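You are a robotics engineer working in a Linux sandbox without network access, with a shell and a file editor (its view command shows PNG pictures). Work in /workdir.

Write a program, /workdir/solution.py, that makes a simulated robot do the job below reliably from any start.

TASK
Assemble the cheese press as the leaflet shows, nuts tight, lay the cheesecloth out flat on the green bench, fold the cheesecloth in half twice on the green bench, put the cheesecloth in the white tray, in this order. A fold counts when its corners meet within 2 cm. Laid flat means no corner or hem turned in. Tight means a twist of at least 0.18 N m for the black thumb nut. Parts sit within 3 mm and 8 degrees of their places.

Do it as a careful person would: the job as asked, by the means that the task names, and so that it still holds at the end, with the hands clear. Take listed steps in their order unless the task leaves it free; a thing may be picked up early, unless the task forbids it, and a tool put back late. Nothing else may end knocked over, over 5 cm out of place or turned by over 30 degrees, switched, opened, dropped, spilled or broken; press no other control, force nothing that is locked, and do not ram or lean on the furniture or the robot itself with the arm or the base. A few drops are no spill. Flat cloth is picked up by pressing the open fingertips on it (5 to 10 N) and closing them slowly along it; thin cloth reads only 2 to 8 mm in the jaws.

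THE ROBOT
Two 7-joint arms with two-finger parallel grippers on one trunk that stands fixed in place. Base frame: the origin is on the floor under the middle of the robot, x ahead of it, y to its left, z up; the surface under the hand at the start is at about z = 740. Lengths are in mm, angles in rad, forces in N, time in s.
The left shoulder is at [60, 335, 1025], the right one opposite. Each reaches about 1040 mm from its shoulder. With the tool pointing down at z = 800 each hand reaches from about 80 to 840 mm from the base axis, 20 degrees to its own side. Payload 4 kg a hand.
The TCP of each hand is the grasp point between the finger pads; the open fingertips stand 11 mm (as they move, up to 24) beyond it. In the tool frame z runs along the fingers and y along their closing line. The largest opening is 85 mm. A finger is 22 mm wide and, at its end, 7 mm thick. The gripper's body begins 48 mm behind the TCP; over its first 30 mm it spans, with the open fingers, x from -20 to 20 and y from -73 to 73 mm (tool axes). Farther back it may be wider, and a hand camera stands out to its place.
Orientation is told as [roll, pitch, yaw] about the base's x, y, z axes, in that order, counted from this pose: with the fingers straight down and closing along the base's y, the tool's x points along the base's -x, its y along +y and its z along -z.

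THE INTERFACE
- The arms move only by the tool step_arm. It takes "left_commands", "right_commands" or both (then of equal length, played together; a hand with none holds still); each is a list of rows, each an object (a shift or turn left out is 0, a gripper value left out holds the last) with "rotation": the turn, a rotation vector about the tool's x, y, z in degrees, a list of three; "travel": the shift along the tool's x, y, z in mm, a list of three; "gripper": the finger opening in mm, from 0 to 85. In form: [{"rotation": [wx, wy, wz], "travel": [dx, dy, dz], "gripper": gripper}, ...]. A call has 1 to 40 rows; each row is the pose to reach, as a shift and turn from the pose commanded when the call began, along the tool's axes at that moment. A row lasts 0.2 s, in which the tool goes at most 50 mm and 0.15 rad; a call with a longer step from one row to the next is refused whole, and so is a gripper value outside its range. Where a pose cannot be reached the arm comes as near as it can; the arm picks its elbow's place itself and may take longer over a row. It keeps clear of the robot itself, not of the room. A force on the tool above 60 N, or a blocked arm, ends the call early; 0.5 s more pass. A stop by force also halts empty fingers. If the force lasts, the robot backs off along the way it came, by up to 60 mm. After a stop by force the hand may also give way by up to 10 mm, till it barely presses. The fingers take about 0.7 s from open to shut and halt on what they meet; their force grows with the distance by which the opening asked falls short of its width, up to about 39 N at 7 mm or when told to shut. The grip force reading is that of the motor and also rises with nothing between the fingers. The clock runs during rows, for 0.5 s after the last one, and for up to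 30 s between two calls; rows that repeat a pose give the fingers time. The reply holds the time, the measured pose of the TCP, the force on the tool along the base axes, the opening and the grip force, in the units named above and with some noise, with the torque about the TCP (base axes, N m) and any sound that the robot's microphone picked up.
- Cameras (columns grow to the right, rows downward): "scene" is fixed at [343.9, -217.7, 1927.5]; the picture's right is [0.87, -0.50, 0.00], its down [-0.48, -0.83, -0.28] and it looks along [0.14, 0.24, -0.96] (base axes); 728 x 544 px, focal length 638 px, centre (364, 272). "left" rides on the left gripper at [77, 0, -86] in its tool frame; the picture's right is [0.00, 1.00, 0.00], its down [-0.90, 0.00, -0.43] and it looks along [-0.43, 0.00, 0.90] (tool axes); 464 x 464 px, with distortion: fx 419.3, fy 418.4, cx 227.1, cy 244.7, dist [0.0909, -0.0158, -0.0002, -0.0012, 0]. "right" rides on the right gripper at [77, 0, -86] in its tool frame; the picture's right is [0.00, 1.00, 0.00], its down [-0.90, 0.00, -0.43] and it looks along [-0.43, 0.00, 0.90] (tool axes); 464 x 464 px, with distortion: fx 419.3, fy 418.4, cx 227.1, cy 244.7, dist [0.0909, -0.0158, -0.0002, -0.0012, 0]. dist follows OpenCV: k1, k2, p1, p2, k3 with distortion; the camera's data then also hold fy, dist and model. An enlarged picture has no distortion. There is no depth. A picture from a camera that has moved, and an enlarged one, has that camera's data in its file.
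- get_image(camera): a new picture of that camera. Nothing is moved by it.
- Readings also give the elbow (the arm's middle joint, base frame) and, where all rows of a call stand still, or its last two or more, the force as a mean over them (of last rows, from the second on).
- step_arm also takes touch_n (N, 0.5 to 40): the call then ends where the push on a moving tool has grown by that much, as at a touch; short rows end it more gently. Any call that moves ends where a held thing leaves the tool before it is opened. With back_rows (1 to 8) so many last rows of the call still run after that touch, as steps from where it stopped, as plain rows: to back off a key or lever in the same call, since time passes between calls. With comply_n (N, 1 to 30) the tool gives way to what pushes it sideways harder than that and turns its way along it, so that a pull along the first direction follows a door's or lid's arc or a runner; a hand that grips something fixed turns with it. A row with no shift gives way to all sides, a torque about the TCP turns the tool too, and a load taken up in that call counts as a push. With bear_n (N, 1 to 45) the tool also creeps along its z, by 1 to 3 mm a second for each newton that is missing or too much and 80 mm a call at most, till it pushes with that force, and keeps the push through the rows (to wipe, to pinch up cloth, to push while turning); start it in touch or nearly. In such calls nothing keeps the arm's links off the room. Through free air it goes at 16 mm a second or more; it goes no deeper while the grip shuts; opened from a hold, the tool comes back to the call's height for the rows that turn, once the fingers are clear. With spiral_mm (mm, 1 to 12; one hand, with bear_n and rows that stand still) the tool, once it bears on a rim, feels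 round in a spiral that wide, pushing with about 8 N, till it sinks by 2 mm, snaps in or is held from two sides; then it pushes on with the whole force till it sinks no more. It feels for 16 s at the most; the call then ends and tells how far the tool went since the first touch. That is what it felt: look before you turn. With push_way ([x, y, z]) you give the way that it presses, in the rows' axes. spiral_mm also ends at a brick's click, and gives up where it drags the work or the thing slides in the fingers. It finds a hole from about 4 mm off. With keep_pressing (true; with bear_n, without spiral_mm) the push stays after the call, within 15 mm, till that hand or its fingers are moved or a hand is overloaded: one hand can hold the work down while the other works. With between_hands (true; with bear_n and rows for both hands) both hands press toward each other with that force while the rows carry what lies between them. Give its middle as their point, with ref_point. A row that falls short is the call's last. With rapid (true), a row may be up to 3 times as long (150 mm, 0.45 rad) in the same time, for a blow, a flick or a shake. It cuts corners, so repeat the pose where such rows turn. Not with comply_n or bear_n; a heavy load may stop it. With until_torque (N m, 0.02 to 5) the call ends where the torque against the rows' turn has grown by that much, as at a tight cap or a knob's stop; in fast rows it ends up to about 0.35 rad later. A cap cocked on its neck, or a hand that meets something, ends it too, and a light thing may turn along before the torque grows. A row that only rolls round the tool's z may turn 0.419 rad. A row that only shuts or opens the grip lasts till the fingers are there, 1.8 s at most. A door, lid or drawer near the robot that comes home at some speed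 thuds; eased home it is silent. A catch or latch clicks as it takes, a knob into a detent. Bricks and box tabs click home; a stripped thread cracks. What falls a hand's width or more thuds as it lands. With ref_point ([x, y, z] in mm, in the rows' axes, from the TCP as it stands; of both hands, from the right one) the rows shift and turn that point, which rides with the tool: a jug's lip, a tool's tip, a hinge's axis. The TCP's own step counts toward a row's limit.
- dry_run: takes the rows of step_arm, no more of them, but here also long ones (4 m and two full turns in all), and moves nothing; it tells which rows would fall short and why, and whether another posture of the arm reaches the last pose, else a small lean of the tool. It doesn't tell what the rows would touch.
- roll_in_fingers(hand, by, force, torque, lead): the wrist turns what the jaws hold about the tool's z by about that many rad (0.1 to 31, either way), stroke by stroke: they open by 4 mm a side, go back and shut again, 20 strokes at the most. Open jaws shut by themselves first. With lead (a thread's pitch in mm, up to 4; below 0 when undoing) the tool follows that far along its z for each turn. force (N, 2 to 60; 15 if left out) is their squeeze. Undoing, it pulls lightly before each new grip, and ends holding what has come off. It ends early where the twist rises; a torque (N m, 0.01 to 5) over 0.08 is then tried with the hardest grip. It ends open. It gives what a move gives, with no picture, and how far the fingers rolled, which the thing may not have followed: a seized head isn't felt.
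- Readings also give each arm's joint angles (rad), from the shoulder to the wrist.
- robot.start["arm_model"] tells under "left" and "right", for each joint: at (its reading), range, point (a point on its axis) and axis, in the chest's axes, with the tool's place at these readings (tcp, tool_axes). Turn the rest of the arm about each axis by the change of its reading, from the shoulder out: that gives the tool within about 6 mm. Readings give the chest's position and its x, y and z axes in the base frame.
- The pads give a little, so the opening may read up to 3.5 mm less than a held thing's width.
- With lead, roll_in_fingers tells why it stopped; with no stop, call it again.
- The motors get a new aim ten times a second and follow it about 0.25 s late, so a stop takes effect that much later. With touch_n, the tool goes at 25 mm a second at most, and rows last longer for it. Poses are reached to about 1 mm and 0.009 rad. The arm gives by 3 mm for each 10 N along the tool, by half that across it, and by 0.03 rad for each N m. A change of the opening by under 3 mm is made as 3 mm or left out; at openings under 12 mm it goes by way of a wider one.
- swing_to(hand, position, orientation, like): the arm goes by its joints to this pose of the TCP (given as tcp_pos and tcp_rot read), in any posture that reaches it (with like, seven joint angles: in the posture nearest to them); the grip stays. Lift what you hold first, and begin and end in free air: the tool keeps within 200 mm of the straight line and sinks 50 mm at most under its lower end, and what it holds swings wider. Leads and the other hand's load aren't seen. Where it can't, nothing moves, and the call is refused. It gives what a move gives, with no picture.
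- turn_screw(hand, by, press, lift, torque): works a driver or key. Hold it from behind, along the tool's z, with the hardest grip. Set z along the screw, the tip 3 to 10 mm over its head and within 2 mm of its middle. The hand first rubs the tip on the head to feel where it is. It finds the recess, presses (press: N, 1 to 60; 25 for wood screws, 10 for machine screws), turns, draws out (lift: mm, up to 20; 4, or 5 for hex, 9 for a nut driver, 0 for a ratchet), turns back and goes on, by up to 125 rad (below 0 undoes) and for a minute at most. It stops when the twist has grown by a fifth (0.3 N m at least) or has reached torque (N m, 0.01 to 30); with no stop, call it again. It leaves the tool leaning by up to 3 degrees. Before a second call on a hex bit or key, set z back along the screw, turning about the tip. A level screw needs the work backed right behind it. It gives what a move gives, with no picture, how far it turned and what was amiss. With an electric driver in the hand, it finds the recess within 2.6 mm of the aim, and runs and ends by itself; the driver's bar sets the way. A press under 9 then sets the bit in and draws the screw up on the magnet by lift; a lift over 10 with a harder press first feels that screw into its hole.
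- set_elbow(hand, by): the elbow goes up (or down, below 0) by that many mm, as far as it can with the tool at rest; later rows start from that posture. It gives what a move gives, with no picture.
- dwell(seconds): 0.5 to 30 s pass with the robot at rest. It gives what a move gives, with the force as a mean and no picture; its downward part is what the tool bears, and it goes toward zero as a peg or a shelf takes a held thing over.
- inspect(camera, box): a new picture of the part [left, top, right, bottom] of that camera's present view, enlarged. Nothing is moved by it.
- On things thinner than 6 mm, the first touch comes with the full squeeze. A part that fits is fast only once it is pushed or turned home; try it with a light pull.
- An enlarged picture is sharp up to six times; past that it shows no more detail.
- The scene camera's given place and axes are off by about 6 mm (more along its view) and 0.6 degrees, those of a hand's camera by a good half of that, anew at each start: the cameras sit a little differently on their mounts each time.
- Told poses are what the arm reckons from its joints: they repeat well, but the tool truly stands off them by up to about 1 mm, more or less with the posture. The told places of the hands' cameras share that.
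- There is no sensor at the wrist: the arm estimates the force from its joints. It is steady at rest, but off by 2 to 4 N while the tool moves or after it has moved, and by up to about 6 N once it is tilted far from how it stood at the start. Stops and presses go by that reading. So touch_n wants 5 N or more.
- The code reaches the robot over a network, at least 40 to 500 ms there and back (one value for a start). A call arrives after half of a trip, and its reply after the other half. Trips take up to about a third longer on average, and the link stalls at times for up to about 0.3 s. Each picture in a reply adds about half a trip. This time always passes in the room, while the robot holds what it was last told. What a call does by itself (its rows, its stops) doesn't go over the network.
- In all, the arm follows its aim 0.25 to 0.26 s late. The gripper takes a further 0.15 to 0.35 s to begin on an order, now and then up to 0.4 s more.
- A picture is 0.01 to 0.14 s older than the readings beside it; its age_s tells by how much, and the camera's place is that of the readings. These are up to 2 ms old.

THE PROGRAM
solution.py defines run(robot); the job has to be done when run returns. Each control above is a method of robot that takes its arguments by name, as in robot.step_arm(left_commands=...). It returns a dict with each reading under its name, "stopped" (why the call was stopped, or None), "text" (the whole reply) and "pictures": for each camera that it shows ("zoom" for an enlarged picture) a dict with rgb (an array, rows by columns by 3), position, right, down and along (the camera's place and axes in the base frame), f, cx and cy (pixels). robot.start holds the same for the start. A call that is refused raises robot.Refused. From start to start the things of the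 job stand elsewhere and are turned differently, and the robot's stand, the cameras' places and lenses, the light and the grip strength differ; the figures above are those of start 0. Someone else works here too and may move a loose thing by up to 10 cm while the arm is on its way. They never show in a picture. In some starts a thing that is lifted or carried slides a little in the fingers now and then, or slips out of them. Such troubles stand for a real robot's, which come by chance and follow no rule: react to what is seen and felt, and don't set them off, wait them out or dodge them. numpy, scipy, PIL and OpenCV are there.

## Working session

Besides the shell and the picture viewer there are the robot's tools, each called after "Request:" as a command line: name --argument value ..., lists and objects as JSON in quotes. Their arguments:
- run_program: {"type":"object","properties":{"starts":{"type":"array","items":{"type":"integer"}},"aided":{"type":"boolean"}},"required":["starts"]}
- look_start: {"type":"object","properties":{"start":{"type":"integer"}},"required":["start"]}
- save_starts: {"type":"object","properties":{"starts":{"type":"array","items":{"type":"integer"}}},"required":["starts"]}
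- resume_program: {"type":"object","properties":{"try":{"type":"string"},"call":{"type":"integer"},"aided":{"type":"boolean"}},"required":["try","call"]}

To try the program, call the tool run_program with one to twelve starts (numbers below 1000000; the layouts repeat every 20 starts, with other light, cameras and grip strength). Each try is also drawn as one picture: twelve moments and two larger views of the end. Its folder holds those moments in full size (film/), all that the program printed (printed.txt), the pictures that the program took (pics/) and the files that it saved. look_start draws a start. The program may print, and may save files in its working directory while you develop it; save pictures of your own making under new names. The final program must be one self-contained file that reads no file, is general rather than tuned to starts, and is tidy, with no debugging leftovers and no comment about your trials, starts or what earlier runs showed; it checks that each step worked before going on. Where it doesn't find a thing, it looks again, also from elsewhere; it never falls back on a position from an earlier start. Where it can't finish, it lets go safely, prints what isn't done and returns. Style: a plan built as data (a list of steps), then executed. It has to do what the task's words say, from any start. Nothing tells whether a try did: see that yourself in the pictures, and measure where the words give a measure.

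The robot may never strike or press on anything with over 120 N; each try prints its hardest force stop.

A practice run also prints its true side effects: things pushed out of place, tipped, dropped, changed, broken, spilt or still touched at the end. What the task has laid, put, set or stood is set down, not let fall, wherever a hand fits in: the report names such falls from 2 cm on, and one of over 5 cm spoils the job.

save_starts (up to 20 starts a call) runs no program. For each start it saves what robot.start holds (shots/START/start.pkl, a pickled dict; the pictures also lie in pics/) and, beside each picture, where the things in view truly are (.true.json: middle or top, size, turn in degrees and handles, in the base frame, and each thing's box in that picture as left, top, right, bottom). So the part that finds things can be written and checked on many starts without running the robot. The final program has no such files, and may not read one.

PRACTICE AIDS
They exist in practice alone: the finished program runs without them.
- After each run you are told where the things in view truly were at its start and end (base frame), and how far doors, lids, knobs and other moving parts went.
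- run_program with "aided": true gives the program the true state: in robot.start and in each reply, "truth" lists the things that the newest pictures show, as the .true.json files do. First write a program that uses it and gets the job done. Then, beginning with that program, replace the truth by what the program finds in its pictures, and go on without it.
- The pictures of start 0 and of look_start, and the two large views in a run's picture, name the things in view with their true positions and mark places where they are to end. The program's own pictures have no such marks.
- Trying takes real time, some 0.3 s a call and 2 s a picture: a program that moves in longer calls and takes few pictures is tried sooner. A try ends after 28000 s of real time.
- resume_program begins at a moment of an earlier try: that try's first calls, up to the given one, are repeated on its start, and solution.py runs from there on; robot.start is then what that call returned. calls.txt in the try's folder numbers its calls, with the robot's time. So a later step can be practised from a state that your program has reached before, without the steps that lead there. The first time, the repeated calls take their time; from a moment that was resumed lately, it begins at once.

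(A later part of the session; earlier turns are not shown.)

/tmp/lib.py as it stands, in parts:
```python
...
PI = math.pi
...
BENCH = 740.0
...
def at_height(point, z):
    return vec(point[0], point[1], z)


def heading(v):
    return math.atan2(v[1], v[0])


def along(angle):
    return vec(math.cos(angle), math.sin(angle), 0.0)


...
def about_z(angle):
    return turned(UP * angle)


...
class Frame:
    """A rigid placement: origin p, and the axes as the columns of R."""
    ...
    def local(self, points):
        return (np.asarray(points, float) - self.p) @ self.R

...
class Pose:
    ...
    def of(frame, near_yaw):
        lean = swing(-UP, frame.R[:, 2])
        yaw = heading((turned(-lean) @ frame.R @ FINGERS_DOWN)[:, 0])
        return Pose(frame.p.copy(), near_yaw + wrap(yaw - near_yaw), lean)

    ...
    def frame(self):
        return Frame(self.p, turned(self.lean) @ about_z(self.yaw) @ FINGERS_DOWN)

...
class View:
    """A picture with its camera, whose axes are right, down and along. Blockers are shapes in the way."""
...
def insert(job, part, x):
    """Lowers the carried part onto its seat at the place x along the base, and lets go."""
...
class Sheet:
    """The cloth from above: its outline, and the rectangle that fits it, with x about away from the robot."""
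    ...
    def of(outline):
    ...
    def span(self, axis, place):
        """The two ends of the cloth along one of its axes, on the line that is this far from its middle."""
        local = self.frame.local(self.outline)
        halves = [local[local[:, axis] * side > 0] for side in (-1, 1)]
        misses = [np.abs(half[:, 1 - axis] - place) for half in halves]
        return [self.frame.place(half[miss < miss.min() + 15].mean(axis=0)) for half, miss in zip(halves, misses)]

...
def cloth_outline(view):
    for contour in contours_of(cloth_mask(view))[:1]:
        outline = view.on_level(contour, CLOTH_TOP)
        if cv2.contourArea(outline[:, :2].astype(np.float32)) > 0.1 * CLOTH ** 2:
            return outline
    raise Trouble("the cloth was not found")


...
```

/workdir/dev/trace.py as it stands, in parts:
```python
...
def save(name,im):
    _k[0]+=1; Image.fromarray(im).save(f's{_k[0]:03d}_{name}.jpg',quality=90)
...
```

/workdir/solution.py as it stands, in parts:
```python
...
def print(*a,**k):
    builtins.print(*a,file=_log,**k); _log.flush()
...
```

View /workdir/v/a.png

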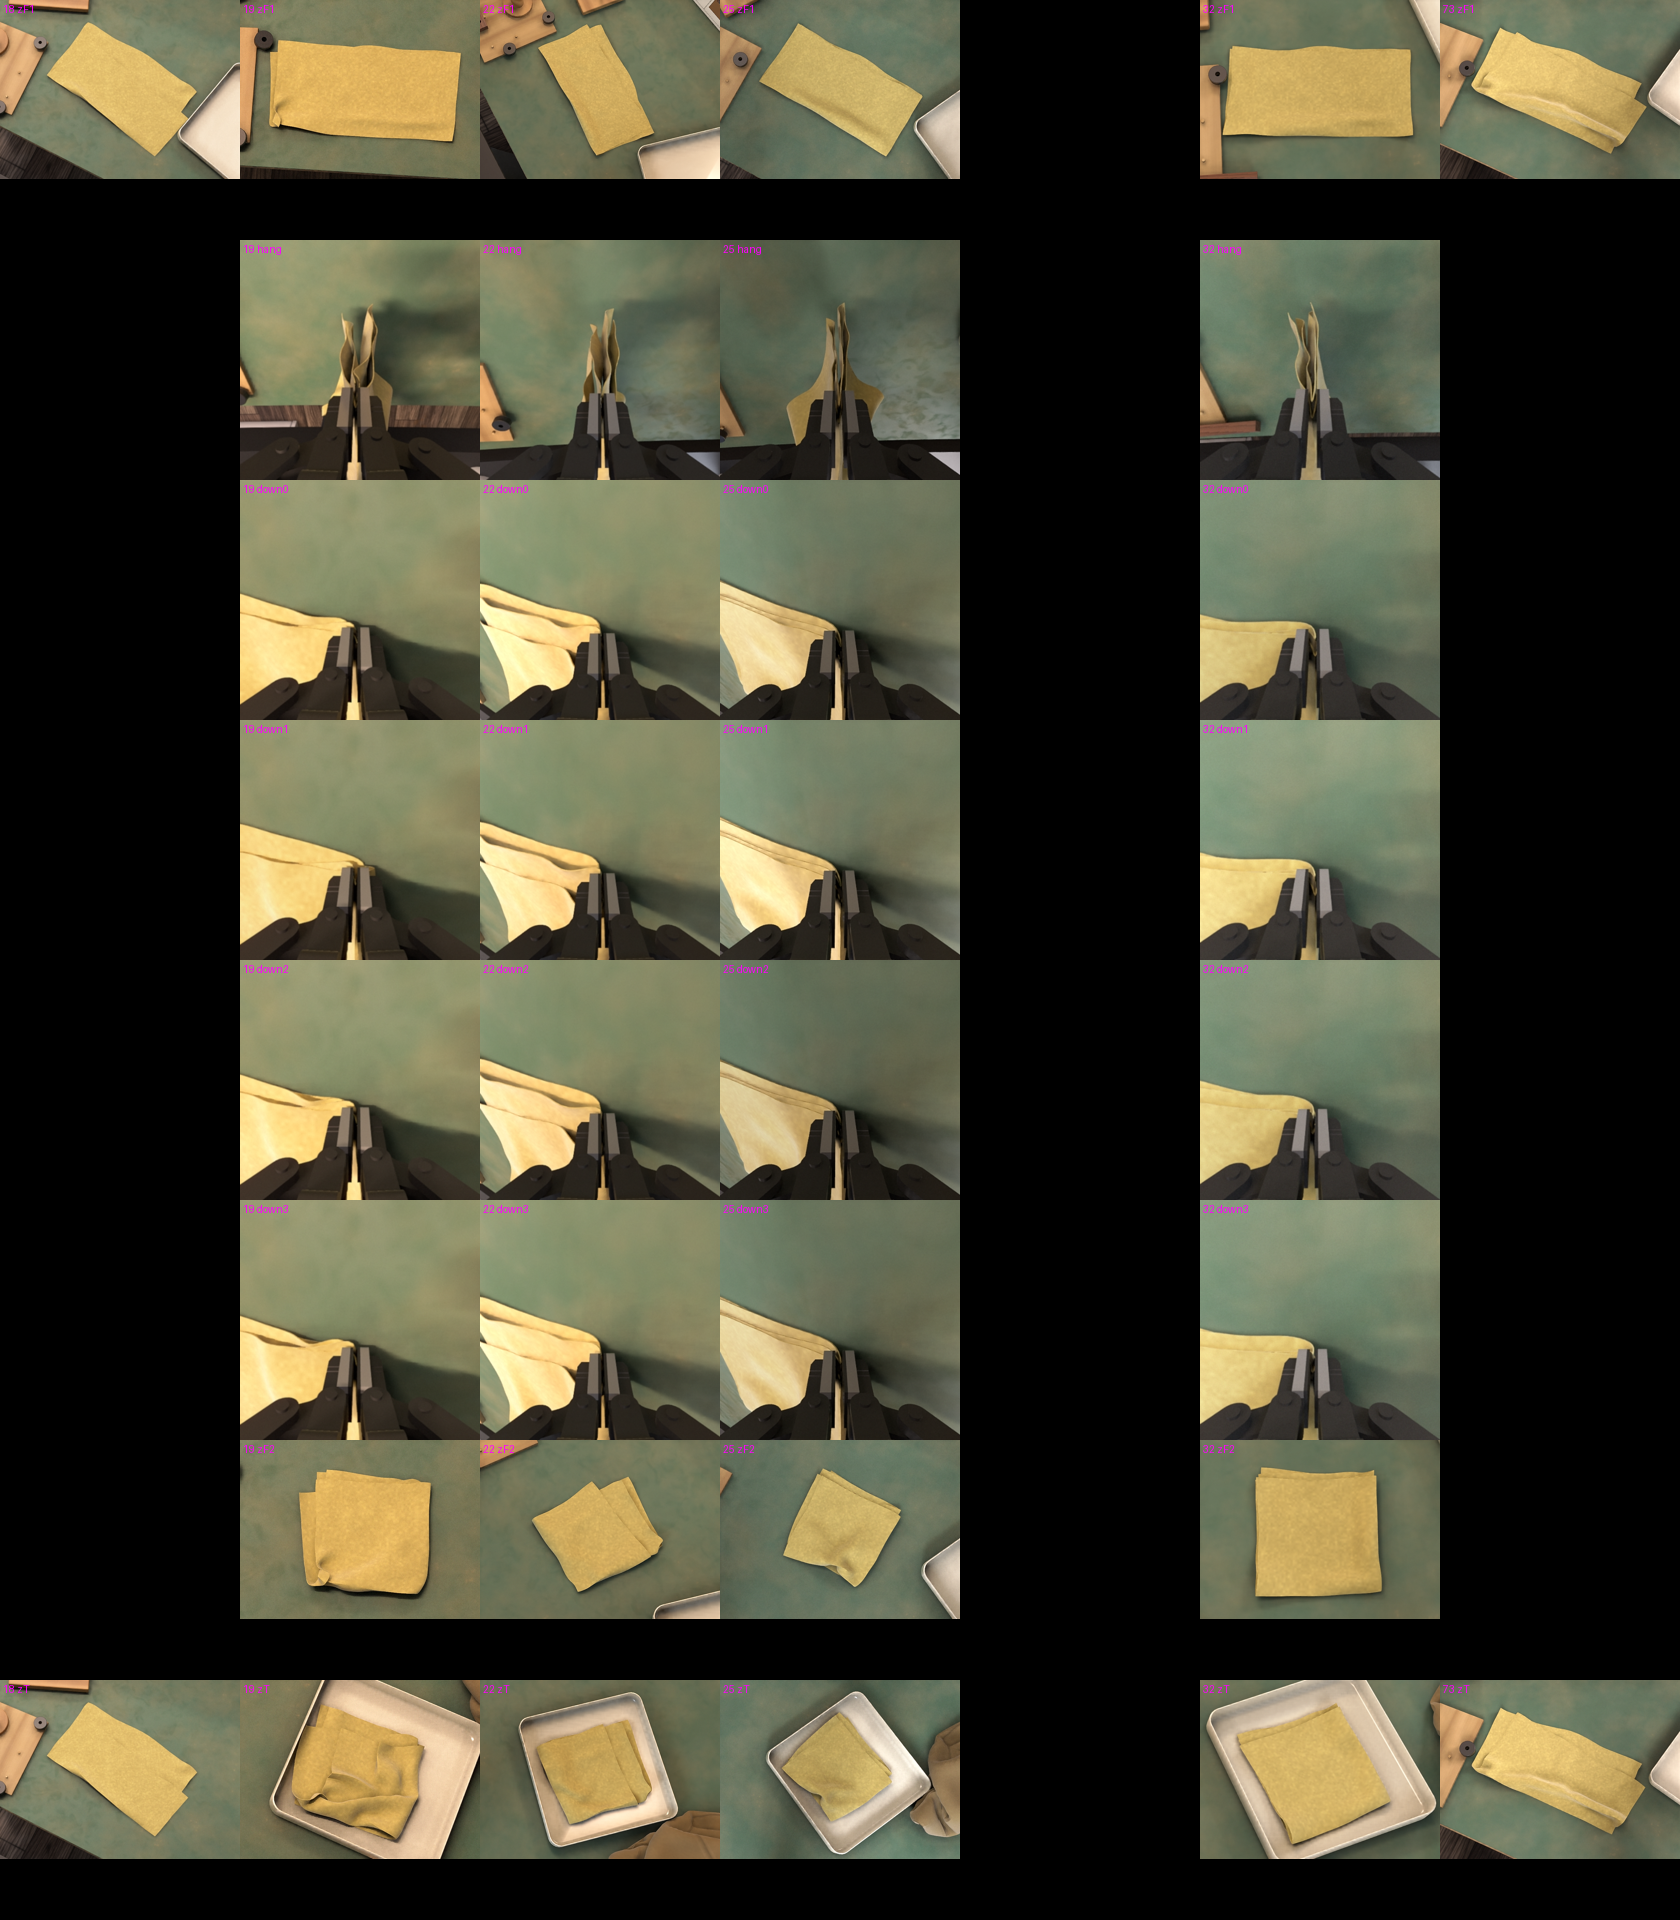

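```bash
cd /workdir && for s in 18 19 22 73 25 32; do echo "## $s"; grep -h '^F0\|^ L' runs/073_start$s/log.txt; grep -h '^F0\|^ L' runs/072_start$s/log.txt | sed 's/^/   072:/'; done; ls runs/073_start18 runs/073_start18/pics | head -60; sed -n 1,200p runs/073_start18/calls.txt | cut -c1-150 | sed -n 60,95p
```

```text
## 18
 L [420, 40] 0 -5
 L [470, -5] -8 15
F0 [310, 298] K [156, -152] [167, 159] [-142, 119] [-154, -144] 0.96
   072: L [420, 40] 0 -5
   072: L [470, -5] -8 15
   072:F0 [308, 308] K [159, -152] [154, 159] [-163, 153] [-151, -149] 0.99
## 19
 L [480, -50] 0 5
 L [495, -60] 0 16
F0 [312, 311] K [162, -158] [159, 158] [-159, 146] [-154, -163] 0.99
   072: L [480, -50] 0 5
   072: L [495, -60] 0 16
   072:F0 [311, 309] K [160, -157] [160, 158] [-158, 147] [-154, -163] 0.99
## 22
 L [505, 20] 0 -10
 L [480, -15] 0 18
 L [475, -15] 0 16
F0 [305, 313] K [160, -152] [153, 161] [-162, 138] [-154, -163] 0.97
   072: L [505, 20] 0 -10
   072: L [480, -15] 0 18
   072: L [480, -15] 0 16
   072:F0 [314, 313] K [162, -156] [160, 157] [-157, 143] [-151, -162] 1.0
## 73
 L [470, -30] 4 18
 L [480, -40] 0 15
F0 [312, 311] K [161, -156] [161, 155] [-157, 151] [-151, -158] 0.99
   072: L [470, -30] 4 18
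   072: L [480, -40] 0 15
   072:F0 [311, 311] K [162, -155] [158, 158] [-156, 149] [-153, -158] 0.99
## 25
 L [480, 70] 4 5
 L [480, 35] 0 20
F0 [314, 311] K [161, -155] [157, 159] [-160, 147] [-154, -161] 0.99
   072: L [480, 70] 4 5
   072: L [480, 35] 0 20
   072:F0 [312, 310] K [159, -154] [157, 159] [-159, 146] [-154, -161] 0.99
## 32
 L [515, -80] 12 -5
 L [535, -95] 4 10
F0 [309, 311] K [166, -151] [162, 157] [-157, 143] [-148, -162] 0.99
   072: L [515, -80] 12 -5
   072: L [535, -95] 4 10
   072:F0 [312, 311] K [163, -156] [161, 160] [-158, 148] [-153, -155] 1.0
runs/073_start18:
calls.txt
film
film.png
log.txt
pics
printed.txt
s01_z.pkl
s01_z.png
s02_z.pkl
s02_z.png
s03_z.pkl
s03_z.png
s04_z.pkl
s04_z.png
s05_z.pkl
s05_z.png
s06_zF0.pkl
s06_zF0.png
s07_zF0.pkl
s07_zF0.png
s08_zF1.pkl
s08_zF1.png
s09_z.pkl
s09_z.png
s10_z.pkl
s10_z.png
s11_z.pkl
s11_z.png
s12_zT.pkl
s12_zT.png
s13_z.pkl
s13_z.png
solution.py

runs/073_start18/pics:
000_left.json
000_left.png
000_right.json
000_right.png
000_scene.json
000_scene.png
001_scene.json
001_scene.png
006_scene.json
006_scene.png
007_scene.json
007_scene.png
008_scene.json
008_scene.png
020_scene.json
020_scene.png
021_scene.json
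021_scene.png
022_zoom.json
022_zoom.png
023_scene.json
023_scene.png
024_zoom.json
024_zoom.png
60 133.6 s step_arm
61 137.4 s step_arm
62 144.1 s step_arm
63 145.1 s step_arm
64 147.1 s step_arm
65 149.2 s step_arm
66 154.6 s step_arm
67 154.8 s get_image
68 156.8 s step_arm
69 159.5 s step_arm
70 164.4 s step_arm
71 164.5 s get_image
72 166.8 s step_arm
73 169.5 s step_arm
74 173.7 s step_arm
75 173.8 s get_image
76 176.0 s step_arm
77 178.7 s step_arm
78 183.5 s step_arm
79 183.6 s get_image
80 185.3 s step_arm
81 186.6 s step_arm
82 188.8 s step_arm
83 192.8 s swing_to
84 202.5 s swing_to
85 202.7 s get_image
86 202.9 s inspect
87 203.4 s get_image
88 203.7 s inspect
89 204.2 s get_image
90 204.5 s inspect
91 205.0 s get_image
92 205.2 s inspect
93 210.5 s swing_to
94 211.9 s step_arm
95 213.4 s step_arm
```

View /workdir/runs/073_start18/film.png

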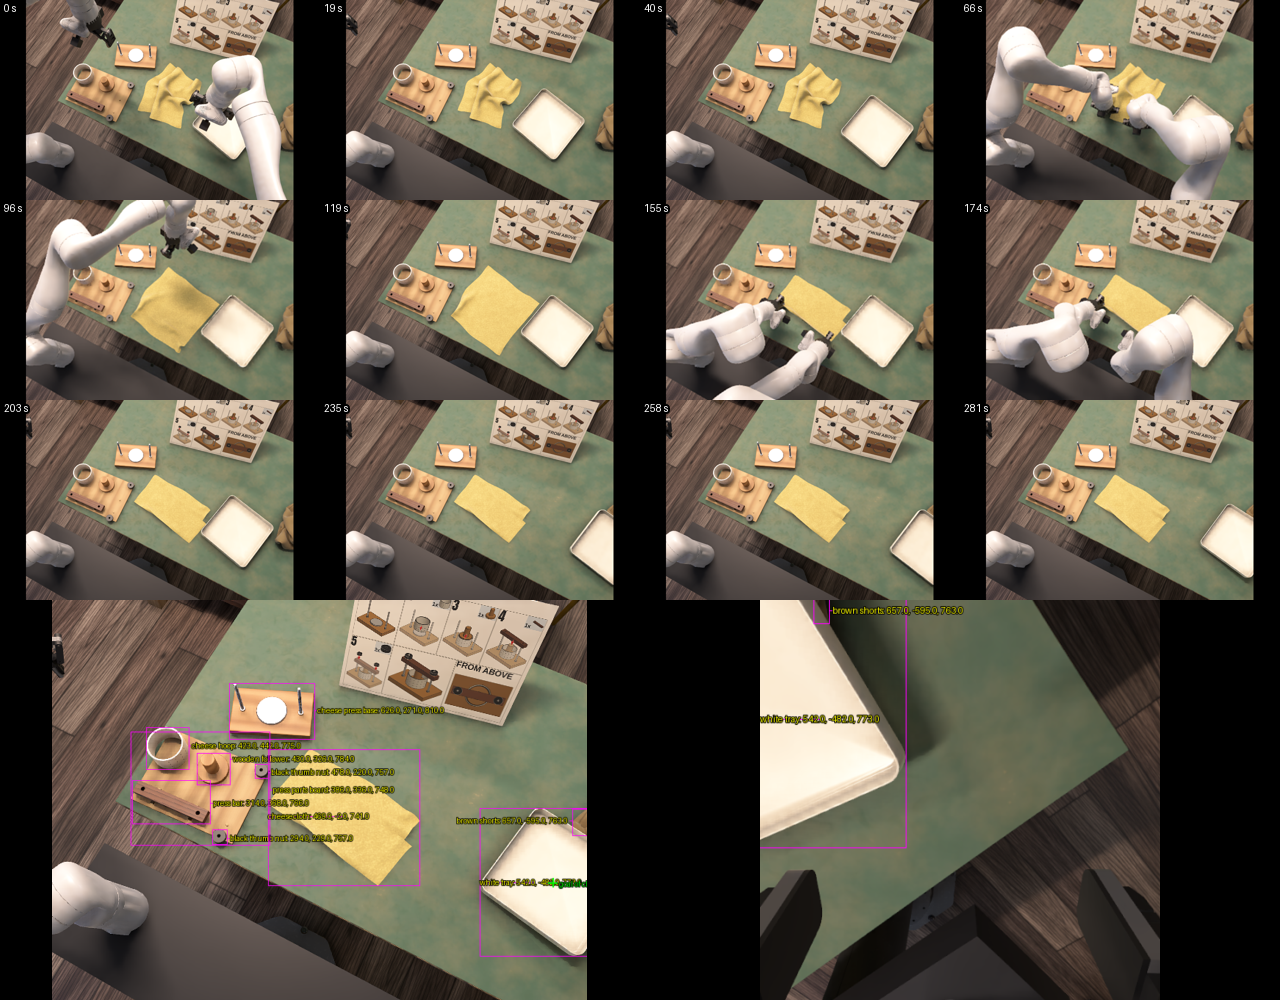

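```bash
cd /workdir && cat dev/[1-9][0-9]_*.py > /tmp/lib.py && cat > /tmp/t1.py <<'E'
import sys,glob,pickle
sys.path.insert(0,'/tmp')
from lib import *
np.set_printoptions(precision=0,suppress=True)
for run in('072','073'):
  for s in(18,19,22,25,32,73):
    f=sorted(glob.glob(f'/workdir/runs/{run}_start{s}/s*_zF0.pkl'))[-1]
    pic,mount,K=pickle.load(open(f,'rb'))
    sheet=Sheet.of(cloth_outline(View(pic,mount)))
    left, right = (np.mean(sheet.span(0, y), axis=0) for y in (130, -130))
    across = np.mean(sheet.span(1, 0), axis=0) - sheet.frame.p
    yaw = (heading(left - right) - PI / 2 + sheet.frame.yaw) / 2
    middle = Frame(at_height((left + right) / 2 + across + along(yaw) * 2, BENCH + 2), about_z(yaw))
    L=middle.local(K)
    print(run,s,middle.p[:2],round(math.degrees(yaw),1),'mid R',(L[0]+L[3])[:2]/2,'L',(L[1]+L[2])[:2]/2)
E
python3 /tmp/t1.py; diff <(sed -n '/^def fold_over/,/^def nips_on/p' runs/072_start18/solution.py | head -40) <(sed -n '/^HANG/,/^def nips_on/p' runs/073_start18/solution.py | head -50) | head -5; sed -n 50,68p runs/073_start18/calls.txt | tr '\n' ';'; echo; sed -n 50,68p runs/072_start18/calls.txt | tr '\n' ';'
```

```text
072 18 [482.  -7.] -13.7 mid R [  -3. -154.] L [ -8. 152.]
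072 19 [496. -60.] -0.9 mid R [  -2. -163.] L [ -3. 150.]
072 22 [488. -12.] -2.5 mid R [  -0. -164.] L [ -4. 145.]
072 25 [489.  41.] -2.1 mid R [  -1. -163.] L [ -6. 147.]
072 32 [542. -92.] 2.1 mid R [   0. -159.] L [ -2. 151.]
072 73 [492. -41.] -2.3 mid R [  -0. -159.] L [ -2. 150.]
073 18 [498. -17.] -10.6 mid R [ -30. -152.] L [-18. 135.]
073 19 [495. -57.] -1.9 mid R [  -1. -164.] L [ -4. 149.]
073 22 [481.  -3.] -1.8 mid R [  -1. -161.] L [ -8. 146.]
073 25 [488.  36.] -2.9 mid R [  -1. -161.] L [ -5. 150.]
073 32 [537. -91.] -0.0 mid R [   3. -161.] L [ -3. 146.]
073 73 [490. -39.] -0.9 mid R [   0. -160.] L [  0. 150.]
1,2c1,8
< def fold_over(job, middle, grips, end):
<     """Lifts the cloth by the ridge that the hands hold, so that its halves fall together, and lays it down.
---
> HANG = CLOTH / 2 + 35
50 118.8 s get_image;51 119.0 s inspect;52 119.5 s get_image;53 119.7 s inspect;54 120.3 s get_image;55 120.5 s inspect;56 125.5 s swing_to;57 129.3 s swing_to;58 130.8 s step_arm;59 132.2 s step_arm;60 133.6 s step_arm;61 137.4 s step_arm;62 144.1 s step_arm;63 145.1 s step_arm;64 147.1 s step_arm;65 149.2 s step_arm;66 154.6 s step_arm;67 154.8 s get_image;68 156.8 s step_arm;
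50 120.0 s swing_to;51 121.9 s step_arm;52 123.3 s step_arm;53 124.8 s step_arm;54 126.4 s step_arm;55 127.5 s step_arm;56 128.9 s step_arm;57 133.3 s swing_to;58 138.6 s swing_to;59 138.7 s get_image;60 139.0 s inspect;61 139.5 s get_image;62 139.7 s inspect;63 140.4 s get_image;64 140.7 s inspect;65 145.8 s swing_to;66 149.5 s swing_to;67 151.0 s step_arm;68 152.4 s step_arm;
```

```bash
cd /workdir && python3 - <<'E'
import glob
from PIL import Image
W=Image.new('RGB',(4*480,2*360))
for i,s in enumerate((18,19,22,73)):
    for j,t in enumerate(('zF0','zF1')):
        im=Image.open(sorted(glob.glob(f'runs/073_start{s}/s*_{t}.png'))[-1]); im.thumbnail((480,360)); W.paste(im,(i*480,j*360))
W.save('v/a.png')
E
cat runs/073_start18/printed.txt | head -20; ls runs/073_start18/film
```

```text
00_0s.png
01_19s.png
02_40s.png
03_66s.png
04_96s.png
05_119s.png
06_155s.png
07_174s.png
08_203s.png
09_235s.png
10_258s.png
11_281s.png
```

View /workdir/v/a.png

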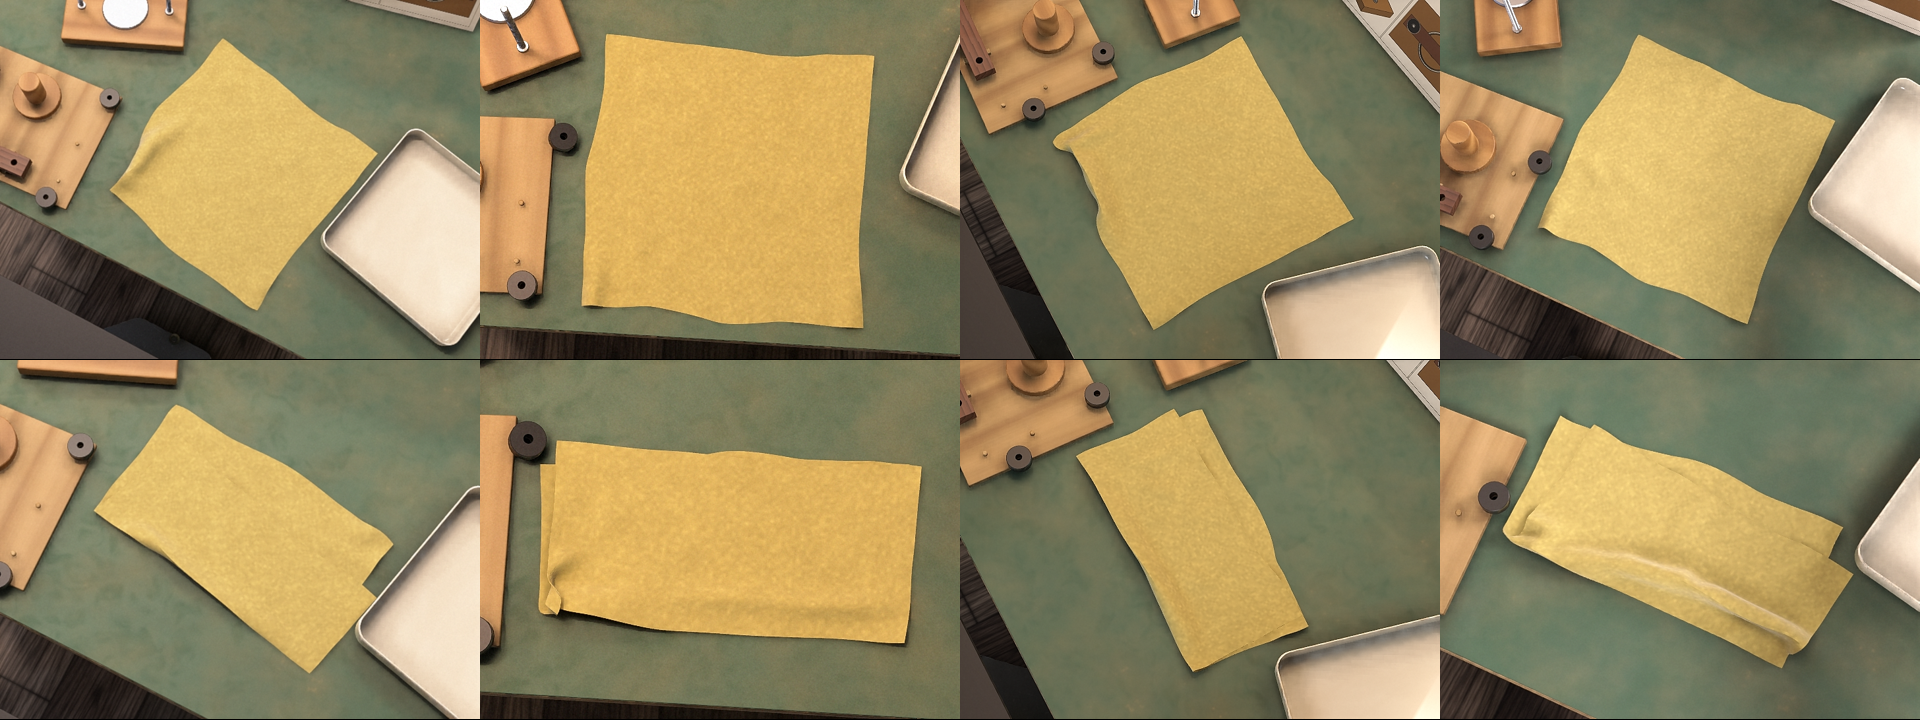

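```bash
cd /workdir && for r in $(seq 50 73); do d=$(ls -d runs/0${r}_* 2>/dev/null | head -1); [ -z "$d" ] && continue; p=$(sed -n '/^def fold_once/,/^def fold_again/p' $d/solution.py | grep -m1 -o 'pinch(job.*' | sed 's/.*opening/opening/' | cut -c1-60); echo "$r $p :: $(cat runs/0${r}_*/log.txt | grep '^F1 \[' | sed 's/.*miss//; s/gap.*//; s/, /,/g; s/,-\?[0-9]*\]/]/g' | tr -d '\n' | tr -s ' ' | cut -c1-190)"; done
```

```text
50  ::  [1,-8] [20,-8] [4,0] [1,5] [1,-1] [2,6] [0,-2] [-1,-2] [68,-21] [-1,-18] [1,3] [1,5] [-1,1] [1,5]
51  ::  [6,-17] [-10,-15] [4,-3] [-1,3] [-8,-8] [7,4] [2,-3] [0,0] [-1,2] [2,6] [-1,4] [0,4] [3,0] [-1,3]
52  ::  [2,-6] [-4,4] [-3,-20] [4,-11] [1,1] [23,-3] [1,-15] [0,-9] [0,-2] [9,0] [-3,3] [2,6] [0,1] [1,6]
53  ::  [9,-4] [1,-11] [-2,-5] [0,-3] [4,-6] [0,-7] [1,12] [32,9] [6,-5] [0,-5]
54  ::  [26,-7] [21,-15] [3,-1] [12,-5] [10,-5] [10,-9] [4,-1] [11,-11] [1,-5] [6,-10] [16,-4] [25,-10]
55  ::  [4,1] [19,-51] [-11,-8] [-1,5] [1,0] [-1,5] [3,-3] [0,-2] [1,1] [3,5] [3,-1] [4,2] [7,-20] [-19,-14]
56 pinch(job, {hand: Nip(middle.place(vec(0, 128 * side, 0)), m ::  [4,-13] [-3,-7] [37,-17] [-2,-14] [1,3] [2,3] [4,4] [3,5] [17,-2] [-1,-1] [1,1] [-1,6]
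57 pinch(job, {hand: Nip(middle.place(vec(0, 128 * side, 0)), m ::  [1,-7] [7,-2] [-1,-6] [4,-2] [3,-10] [11,-8] [1,-7] [-11,-1] [2,4] [46,2]
58 opening, 8, ease=ease) ::  [6,-15] [-35,-12] [-8,2] [-2,5] [3,-7] [-14,-4] [8,4] [38,5] [6,-8] [0,-5] [41,-22] [-1,-22] [3,-4] [18,-2]
59 opening, 8, ease, taut=taut) ::  [14,14] [30,12] [10,5] [13,3] [6,-5] [-3,3] [4,9] [8,10] [2,0] [1,1] [5,5] [4,2]
60 opening, 8, ease, taut=taut) :: 
61 opening, 8, ease, taut=taut) ::  [2,19] [34,14] [0,-3] [0,-3] [9,-1] [5,-2] [6,-4] [7,-4] [39,-11] [13,-15] [2,1] [24,5] [10,-8] [18,-10]
62 opening, 8, ease, taut=taut) ::  [10,6] [16,4] [7,-7] [-5,-8] [-1,-3] [0,-2] [-6,3] [2,5] [2,-2] [1,-3] [-19,8] [-1,8] [4,4] [-1,2]
63 opening, 8, ease) ::  [3,-3] [-1,0] [1,-8] [-2,-3] [2,0] [1,2] [23,-12] [-3,-13] [3,2] [5,3] [-1,-2] [-1,-1] [1,-1] [0,-3]
64 opening=50, force=8, ease=14) ::  [1,1] [2,0] [-3,6] [2,4] [-1,-5] [0,-2] [2,-1] [-1,-5] [-4,0] [1,1] [2,0] [0,-2] [-7,-3] [0,-3] [-2,-4] [1,-2] [-3,3] [5,9] [0,-5] [-1,-5] 
65 opening=50, force=8, ease=14) :: 
66 opening=50, force=8, ease=14) :: 
67 opening=50, force=8, ease=14) ::  [2,0] [1,2] [2,-4] [-2,-2] [1,-1] [0,0] [62,-22] [4,-24] [2,-3] [-2,-3] [-1,-2] [2,3] [1,-2] [-1,0] 
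68 opening=50, force=8, ease=14) ::  [2,-2] [1,2] [-1,3] [3,1] [2,-4] [1,-5] [3,-3] [-1,-2] [0,0] [1,-3] [0,0] [2,-2] 
69 opening=50, force=8, ease=14) ::  [3,-4] [-10,-1] [-3,1] [2,-1] [2,-2] [-2,-3] [7,-23] [-3,-5] [3,0] [-2,-1] [2,-2] [-2,-2] [-3,1] [1,5] 
70 opening=50, force=8, ease=14) ::  [-3,1] [1,3] [2,-2] [-2,-4] [4,0] [9,4] [4,2] [14,4] [2,-3] [-9,4] [-16,-11] [-32,-13] 
71 opening=50, force=8, ease=14) ::  [0,0] [-1,-5] [1,-3] [15,1] [1,-2] [1,1] [1,-4] [2,-6] [3,1] [1,0] [2,-9] [-9,-3] [4,-3] [8,-2] 
72 opening=50, force=8, ease=14) ::  [1,-9] [10,-13] [12,-21] [2,-6] [4,-1] [5,-6] [-1,-2] [11,-5] [5,-2] [0,-3] [-5,-4] [4,-8] 
73 opening=50, force=8, ease=14) ::  [-66,-17] [-31,-27] [-1,-10] [24,-11] [1,16] [-31,18] [-2,-2] [1,-7] [1,-7] [6,-4] [-42,-23] [6,-36] 
```

```bash
cd /workdir && sed -n '/^STRIP/,/^def fold_again/p' dev/old071_60_fold.txt; diff <(sed -n '/^def pinch/,/^def holds_cloth/p' runs/068_start18/solution.py 2>/dev/null || true) <(sed -n '/^def pinch/,/^def holds_cloth/p' dev/50_cloth.py); ls -d runs/068_* runs/064_*; diff <(sed -n '/^def draw_out/,/^STRIP/p' $(ls -d runs/068_*|head -1)/solution.py) <(sed -n '/^def draw_out/,/^STRIP/p' dev/60_fold.py)
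```

```text
STRIP_LANE = Lane(105, 100, 180, 185, vec(420, 0, 0), hands=((157, 135, 49), (85, 185, 30)))
TRAY_AREA = vec(560, -340, BENCH), 240
TRAY_PLAY = 17.0


def see_tray(job):
    for tray in find_from_afar(job.overview, TRAY, *TRAY_AREA)[:1]:
        return tray
    raise Trouble("the tray was not found")


def slide_tray(job, shift):
    """Draws the tray along the bench, with the right hand's open fingers inside its leading wall."""
    job.survey()
    tray = see_tray(job)
    way = along(nearest_yaw(tray.yaw, heading(shift), PI / 2))
    inside = Nip(tray.p + way * 85 + UP * 10, heading(way) + PI / 2, -1 if way[1] > 0 else 1).opened("right", 85)
    come_over(job, {"right": inside}, 85)
    job.arms.lower("right", inside.p[2], speed=60)
    job.arms.move("right", job.arms.aim["right"].shifted(way * (TRAY_PLAY + norm(shift))), speed=40)
    job.arms.move("right", job.arms.aim["right"].shifted(-way * 10), speed=60)
    lift_off(job, ["right"], 70)
    job.survey()
    job.tray_aside += at_height(see_tray(job).p - tray.p, 0)


def make_room(job):
    """Slides the tray aside if the bench is too narrow for the cloth."""
    job.survey()
    if not norm(job.tray_aside) and min(lane.find(job)[1] for lane in (FLAT_LANE, STRIP_LANE)) < 14:
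        slide_tray(job, vec(0, -55, 0))


def return_tray(job):
    if norm(job.tray_aside) > 20:
        slide_tray(job, -job.tray_aside)
    if norm(job.tray_aside) > 30:
        raise Trouble("the tray is not back in its place")


def draw_out(job, sheet):
    """Hangs the cloth by its near corners and draws it along the bench. Returns where the hands let it go.

    Of a folded cloth only the upper layer is taken, with both fingers on it.
    """
    def line(x, z, slack=0.0, splay=0.0):
        return {hand: Nip(lane.place(vec(x, (CLOTH / 2 - 36 - slack) * side, z)), lane.yaw + side * PI / 2, -side, splay)
                for hand, side in SIDE.items()}

    if job.folded and sheet.size[1] < 0.8 * CLOTH:
        raise Trouble("the cloth's corners cannot be told apart")
    lane, _ = FLAT_LANE.find(job)
    nips = {}
    for hand, corner in zip(HANDS, sheet.corners[2:]):
        out = heading(sum(sheet.hems(corner))) + PI - SIDE[hand] * PI / 4
        nips[hand] = Nip(at_height(corner, BENCH) + along(out - SIDE[hand] * PI / 2) * 6, out, -SIDE[hand])
    held = scoop(job, nips, opening=40, force=7, outside=-8 if job.folded else 3)
    near = lane.local(np.mean([nip.point for nip in held.values()], axis=0))[0]
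    carry(job, posed(held, up=36), speed=100)
    carry(job, *map(posed, (line(near + 40, 135, 5), line(40, 320), line(200, 320, splay=-0.2))), speed=200, rest=1)
    job.folded = False
    check_holding(job)
    carry(job, *map(posed, (line(200, 296, splay=-0.2), line(-20, 46), line(-70, 13), line(-141, 11))), speed=150, rest=1)
    carry(job, posed(line(-146, 8)), speed=80)
    open_along(job, {hand: lane.R[:, 1] * side for hand, side in SIDE.items()}, 46)
    lift_off(job)
    return line(-146, 0)


def smooth_corner(job, sheet, hand, nip):
    """Wipes out the ridge that the hand has left at its corner, if the corner has not sprung out by itself."""
    local = Frame(nip.point, about_z(nip.out)).local(sheet.outline)
    reach = local[np.abs(local[:, 1] + 4 * nip.camera) < 9, 0].max(initial=0)
    if not 5 < reach < 30:
        return
    astride = {face: nip.moved(reach + face - 15) for face in (8, -9)}
    come_over(job, {hand: astride[8].opened(hand, 30)}, 30)
    carry(job, {hand: astride[8].moved(up=21).opened(hand, 30)}, speed=100, rest=2)
    carry(job, *({hand: astride[-9].moved(up=up).opened(hand, 30)} for up in (4, 1)), speed=60)
    wipe_outward(job, {hand: astride[-9]}, 30, 30 + min(46 - reach, 42))


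def pull_taut(job, sheet):
    """Presses near the far left and near right corners and slides them apart."""
    inward = -sheet.frame.R[:, 0] - sheet.frame.R[:, 1]
    spots = {"left": sheet.corners[1] + inward * 40, "right": sheet.corners[3] - inward * 8}
    yaws = {"left": sheet.frame.yaw + PI / 2, "right": easy_yaw("right", spots["right"])}
    apart = unit(spots["left"] - spots["right"])
    press_at(job, {hand: tips_at(hand, at_height(spots[hand], BENCH), yaws[hand]) for hand in HANDS}, 0, 5)
    job.arms.play({hand: [job.arms.aim[hand].shifted(apart * side * way) for way in (*np.linspace(3, 12, 4), 12)]
                   for hand, side in SIDE.items()}, bear_n=5)
    lift_off(job)


def lay_flat(job):
    ends = draw_out(job, see_cloth(job, closely=True))
    smooth_corner(job, see_cloth(job), "right", ends["right"])
    pull_taut(job, see_cloth(job))
    if not see_cloth(job).lies_flat:
        raise Trouble("the cloth does not lie flat")


# ---------------------------------------------------------------- the cloth: folding it and putting it away

STRIP = vec(156, 315)
STACK = vec(160, 155)


def fold_once(job):
    """Hangs the cloth by its middle line, so that the halves fall together, and lays it down away from the robot."""
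    def line(frame, x, z, roll=0.0):
        return {hand: Nip(frame.place(vec(x, (half + 2) * side, z)), frame.yaw, -side).pose(hand, -0.55 * roll)
                for hand, side in SIDE.items()}

    half, hang, end = CLOTH / 2 - 27, CLOTH / 2 - 16, CLOTH / 4 - 24
    sheet = see_cloth(job, closely=True)
    if not sheet.measures(CLOTH, 14):
        raise Spoilt("the cloth no longer lies flat")
    lane, _ = STRIP_LANE.find(job)
    left, right = (np.mean(sheet.span(0, y), axis=0) for y in (130, -130))
    across = np.mean(sheet.span(1, 0), axis=0) - sheet.frame.p
    middle = Frame(at_height((left + right) / 2 + across, BENCH + 2), about_z((heading(left - right) - PI / 2 + sheet.frame.yaw) / 2))
    nips = {hand: Nip(middle.place(vec(2, half * side, 0)), middle.yaw, -side) for hand, side in SIDE.items()}
    pinch(job, nips, opening=50, force=8, ease=14)
    carry(job, line(middle, 0, 23), line(middle, 0, hang + 49), speed=130)
    carry(job, line(lane, end - hang - 85, hang + 51), speed=130, rest=2)
    check_holding(job)
    carry(job, line(lane, end - hang - 85, hang - 2), line(lane, end - hang - 15, hang - 27),
          line(lane, end - 50, 45, 0.7), line(lane, end - 12, 12, 1), line(lane, end, 8, 1), speed=120, rest=1)
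    job.folded = True
    ahead, aims = lane.R[:, 0], job.arms.aim
    open_along(job, dict.fromkeys(HANDS, ahead + UP * 0.52), 30)
    carry(job, *({hand: within_reach(hand, aims[hand].shifted(shift)) for hand in HANDS}
                 for shift in (ahead * 14, ahead * 24 + UP * 30)), speed=100)
    strip = see_cloth(job)
    if not strip.measures(STRIP, 7.5) or max(map(strip.corner_gap, strip.corners[2:])) > 17:
        raise Spoilt("the corners do not meet")


def end_nips(far, near, out, splay):
    """The places for both hands, back to back, at the end of the strip that has these corners."""
    inward = unit(near - far)
    return {"left": Nip(at_height(near - inward * 138, BENCH), out, 1, 0.2),
            "right": Nip(at_height(near - inward * 26, BENCH), out, -1, splay)}


def corner_shift(job, known, outward):
    """How far from its known place the right hand's camera shows the cloth's corner that points outward."""
    view = job.look("right")
    pixels = np.concatenate([np.zeros((0, 2)), *contours_of(close_cloth_mask(view))])
    offsets = view.on_level(pixels[view.shows(pixels, 3)], CLOTH_TOP) - known
    offsets = offsets[np.linalg.norm(offsets, axis=1) < 36]
    return offsets[np.argmax(offsets @ outward)] if len(offsets) > 40 else np.zeros(3)


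def smooth_end(job, ends):
    """Wipes out, toward the end of the cloth, the ridges that the hands have left there."""
    behind = {hand: Nip(end.point, end.out + PI, -end.camera, end.splay).moved(-74) for hand, end in ends.items()}
    carry(job, {hand: nip.moved(up=55).opened(hand, 0) for hand, nip in behind.items()}, grip=0, rest=3)
    carry(job, *({hand: nip.moved(up=up).opened(hand, 0) for hand, nip in behind.items()} for up in (22, 12, 7, 4)), speed=100)
    wipe_outward(job, behind, 0, 85)


def fold_again(job):
0a1,30
> def pinch(job, nips, opening, force, ease, sweep=False, thickness=0.0):
>     """Presses the open fingers on the cloth and shuts them slowly. From the gap ease on, they no longer press.
> 
>     With sweep the inner finger stays put. The hand rolls so that it stands higher than the outer one by thickness.
>     """
>     def pose(hand, gap, reach):
>         shut = nips[hand].moved((gap - opening) / 2 * sweep, thickness / 2).pose(hand, -thickness / (max(gap, 14) + 7))
>         return shut.shifted(UP * 11 * math.sin(norm(shut.lean)) + shut.frame.R[:, 2] * (TIP - reach))
> 
>     arms, reach = job.arms, fingertip(opening)
>     touch = {hand: pose(hand, opening, reach) for hand in nips}
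>     come_over(job, touch, opening)
>     carry(job, *({hand: touch[hand].shifted(UP * rise) for hand in nips} for rise in (40, 8, 4, 1)), grip=opening)
>     bear_down(job, nips, force)
>     gaps = [*np.linspace(opening, ease, math.ceil((opening - ease) / 6) + 1)[1:], ease, ease, ease]
>     arms.play({hand: [pose(hand, gap, 0.3 * reach + 0.7 * fingertip(gap + 6)).shifted(arms.aim[hand].p - touch[hand].p)
>                       for gap in gaps] for hand in nips}, gaps, bear_n=force)
>     job.pinched_at = touch
>     arms.play({hand: [arms.aim[hand].shifted(UP * 1.5)] * 6 for hand in nips}, [ease, ease, 0, 0, 0, 0])
>     for _ in range(3):
>         before = [arms.gap(hand) for hand in nips]
>         if max(before) < 3.4:
>             break
>         arms.play({hand: [arms.aim[hand]] * 3 for hand in nips}, [0] * 3)
>         if max(np.subtract(before, [arms.gap(hand) for hand in nips])) < 0.3:
>             break
>     check_holding(job)
> 
> 
> def holds_cloth(job, hand):
runs/064_start18
runs/064_start19
runs/064_start22
runs/064_start25
runs/064_start26
runs/064_start32
runs/064_start73
runs/068_start20
runs/068_start21
runs/068_start23
runs/068_start24
runs/068_start27
runs/068_start28
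runs/068_start29
```

```bash
cd /workdir && python3 - <<'E'
import glob
from PIL import Image, ImageDraw
rows=[('073_start26',range(0,12)),('073_start18',range(0,6)),('073_start22',range(2,8))]
fs=[]
for r,ix in rows:
    a=sorted(glob.glob(f'runs/{r}/s*_z*.png')); fs+=[a[i] for i in ix if i<len(a)]
W=Image.new('RGB',(6*320,4*240))
for i,f in enumerate(fs[:24]):
    im=Image.open(f); im.thumbnail((320,240)); ImageDraw.Draw(im).text((3,3),f[9:],fill='magenta'); W.paste(im,(i%6*320,i//6*240))
W.save('v/a.png')
E
```

```text
(no output)
```

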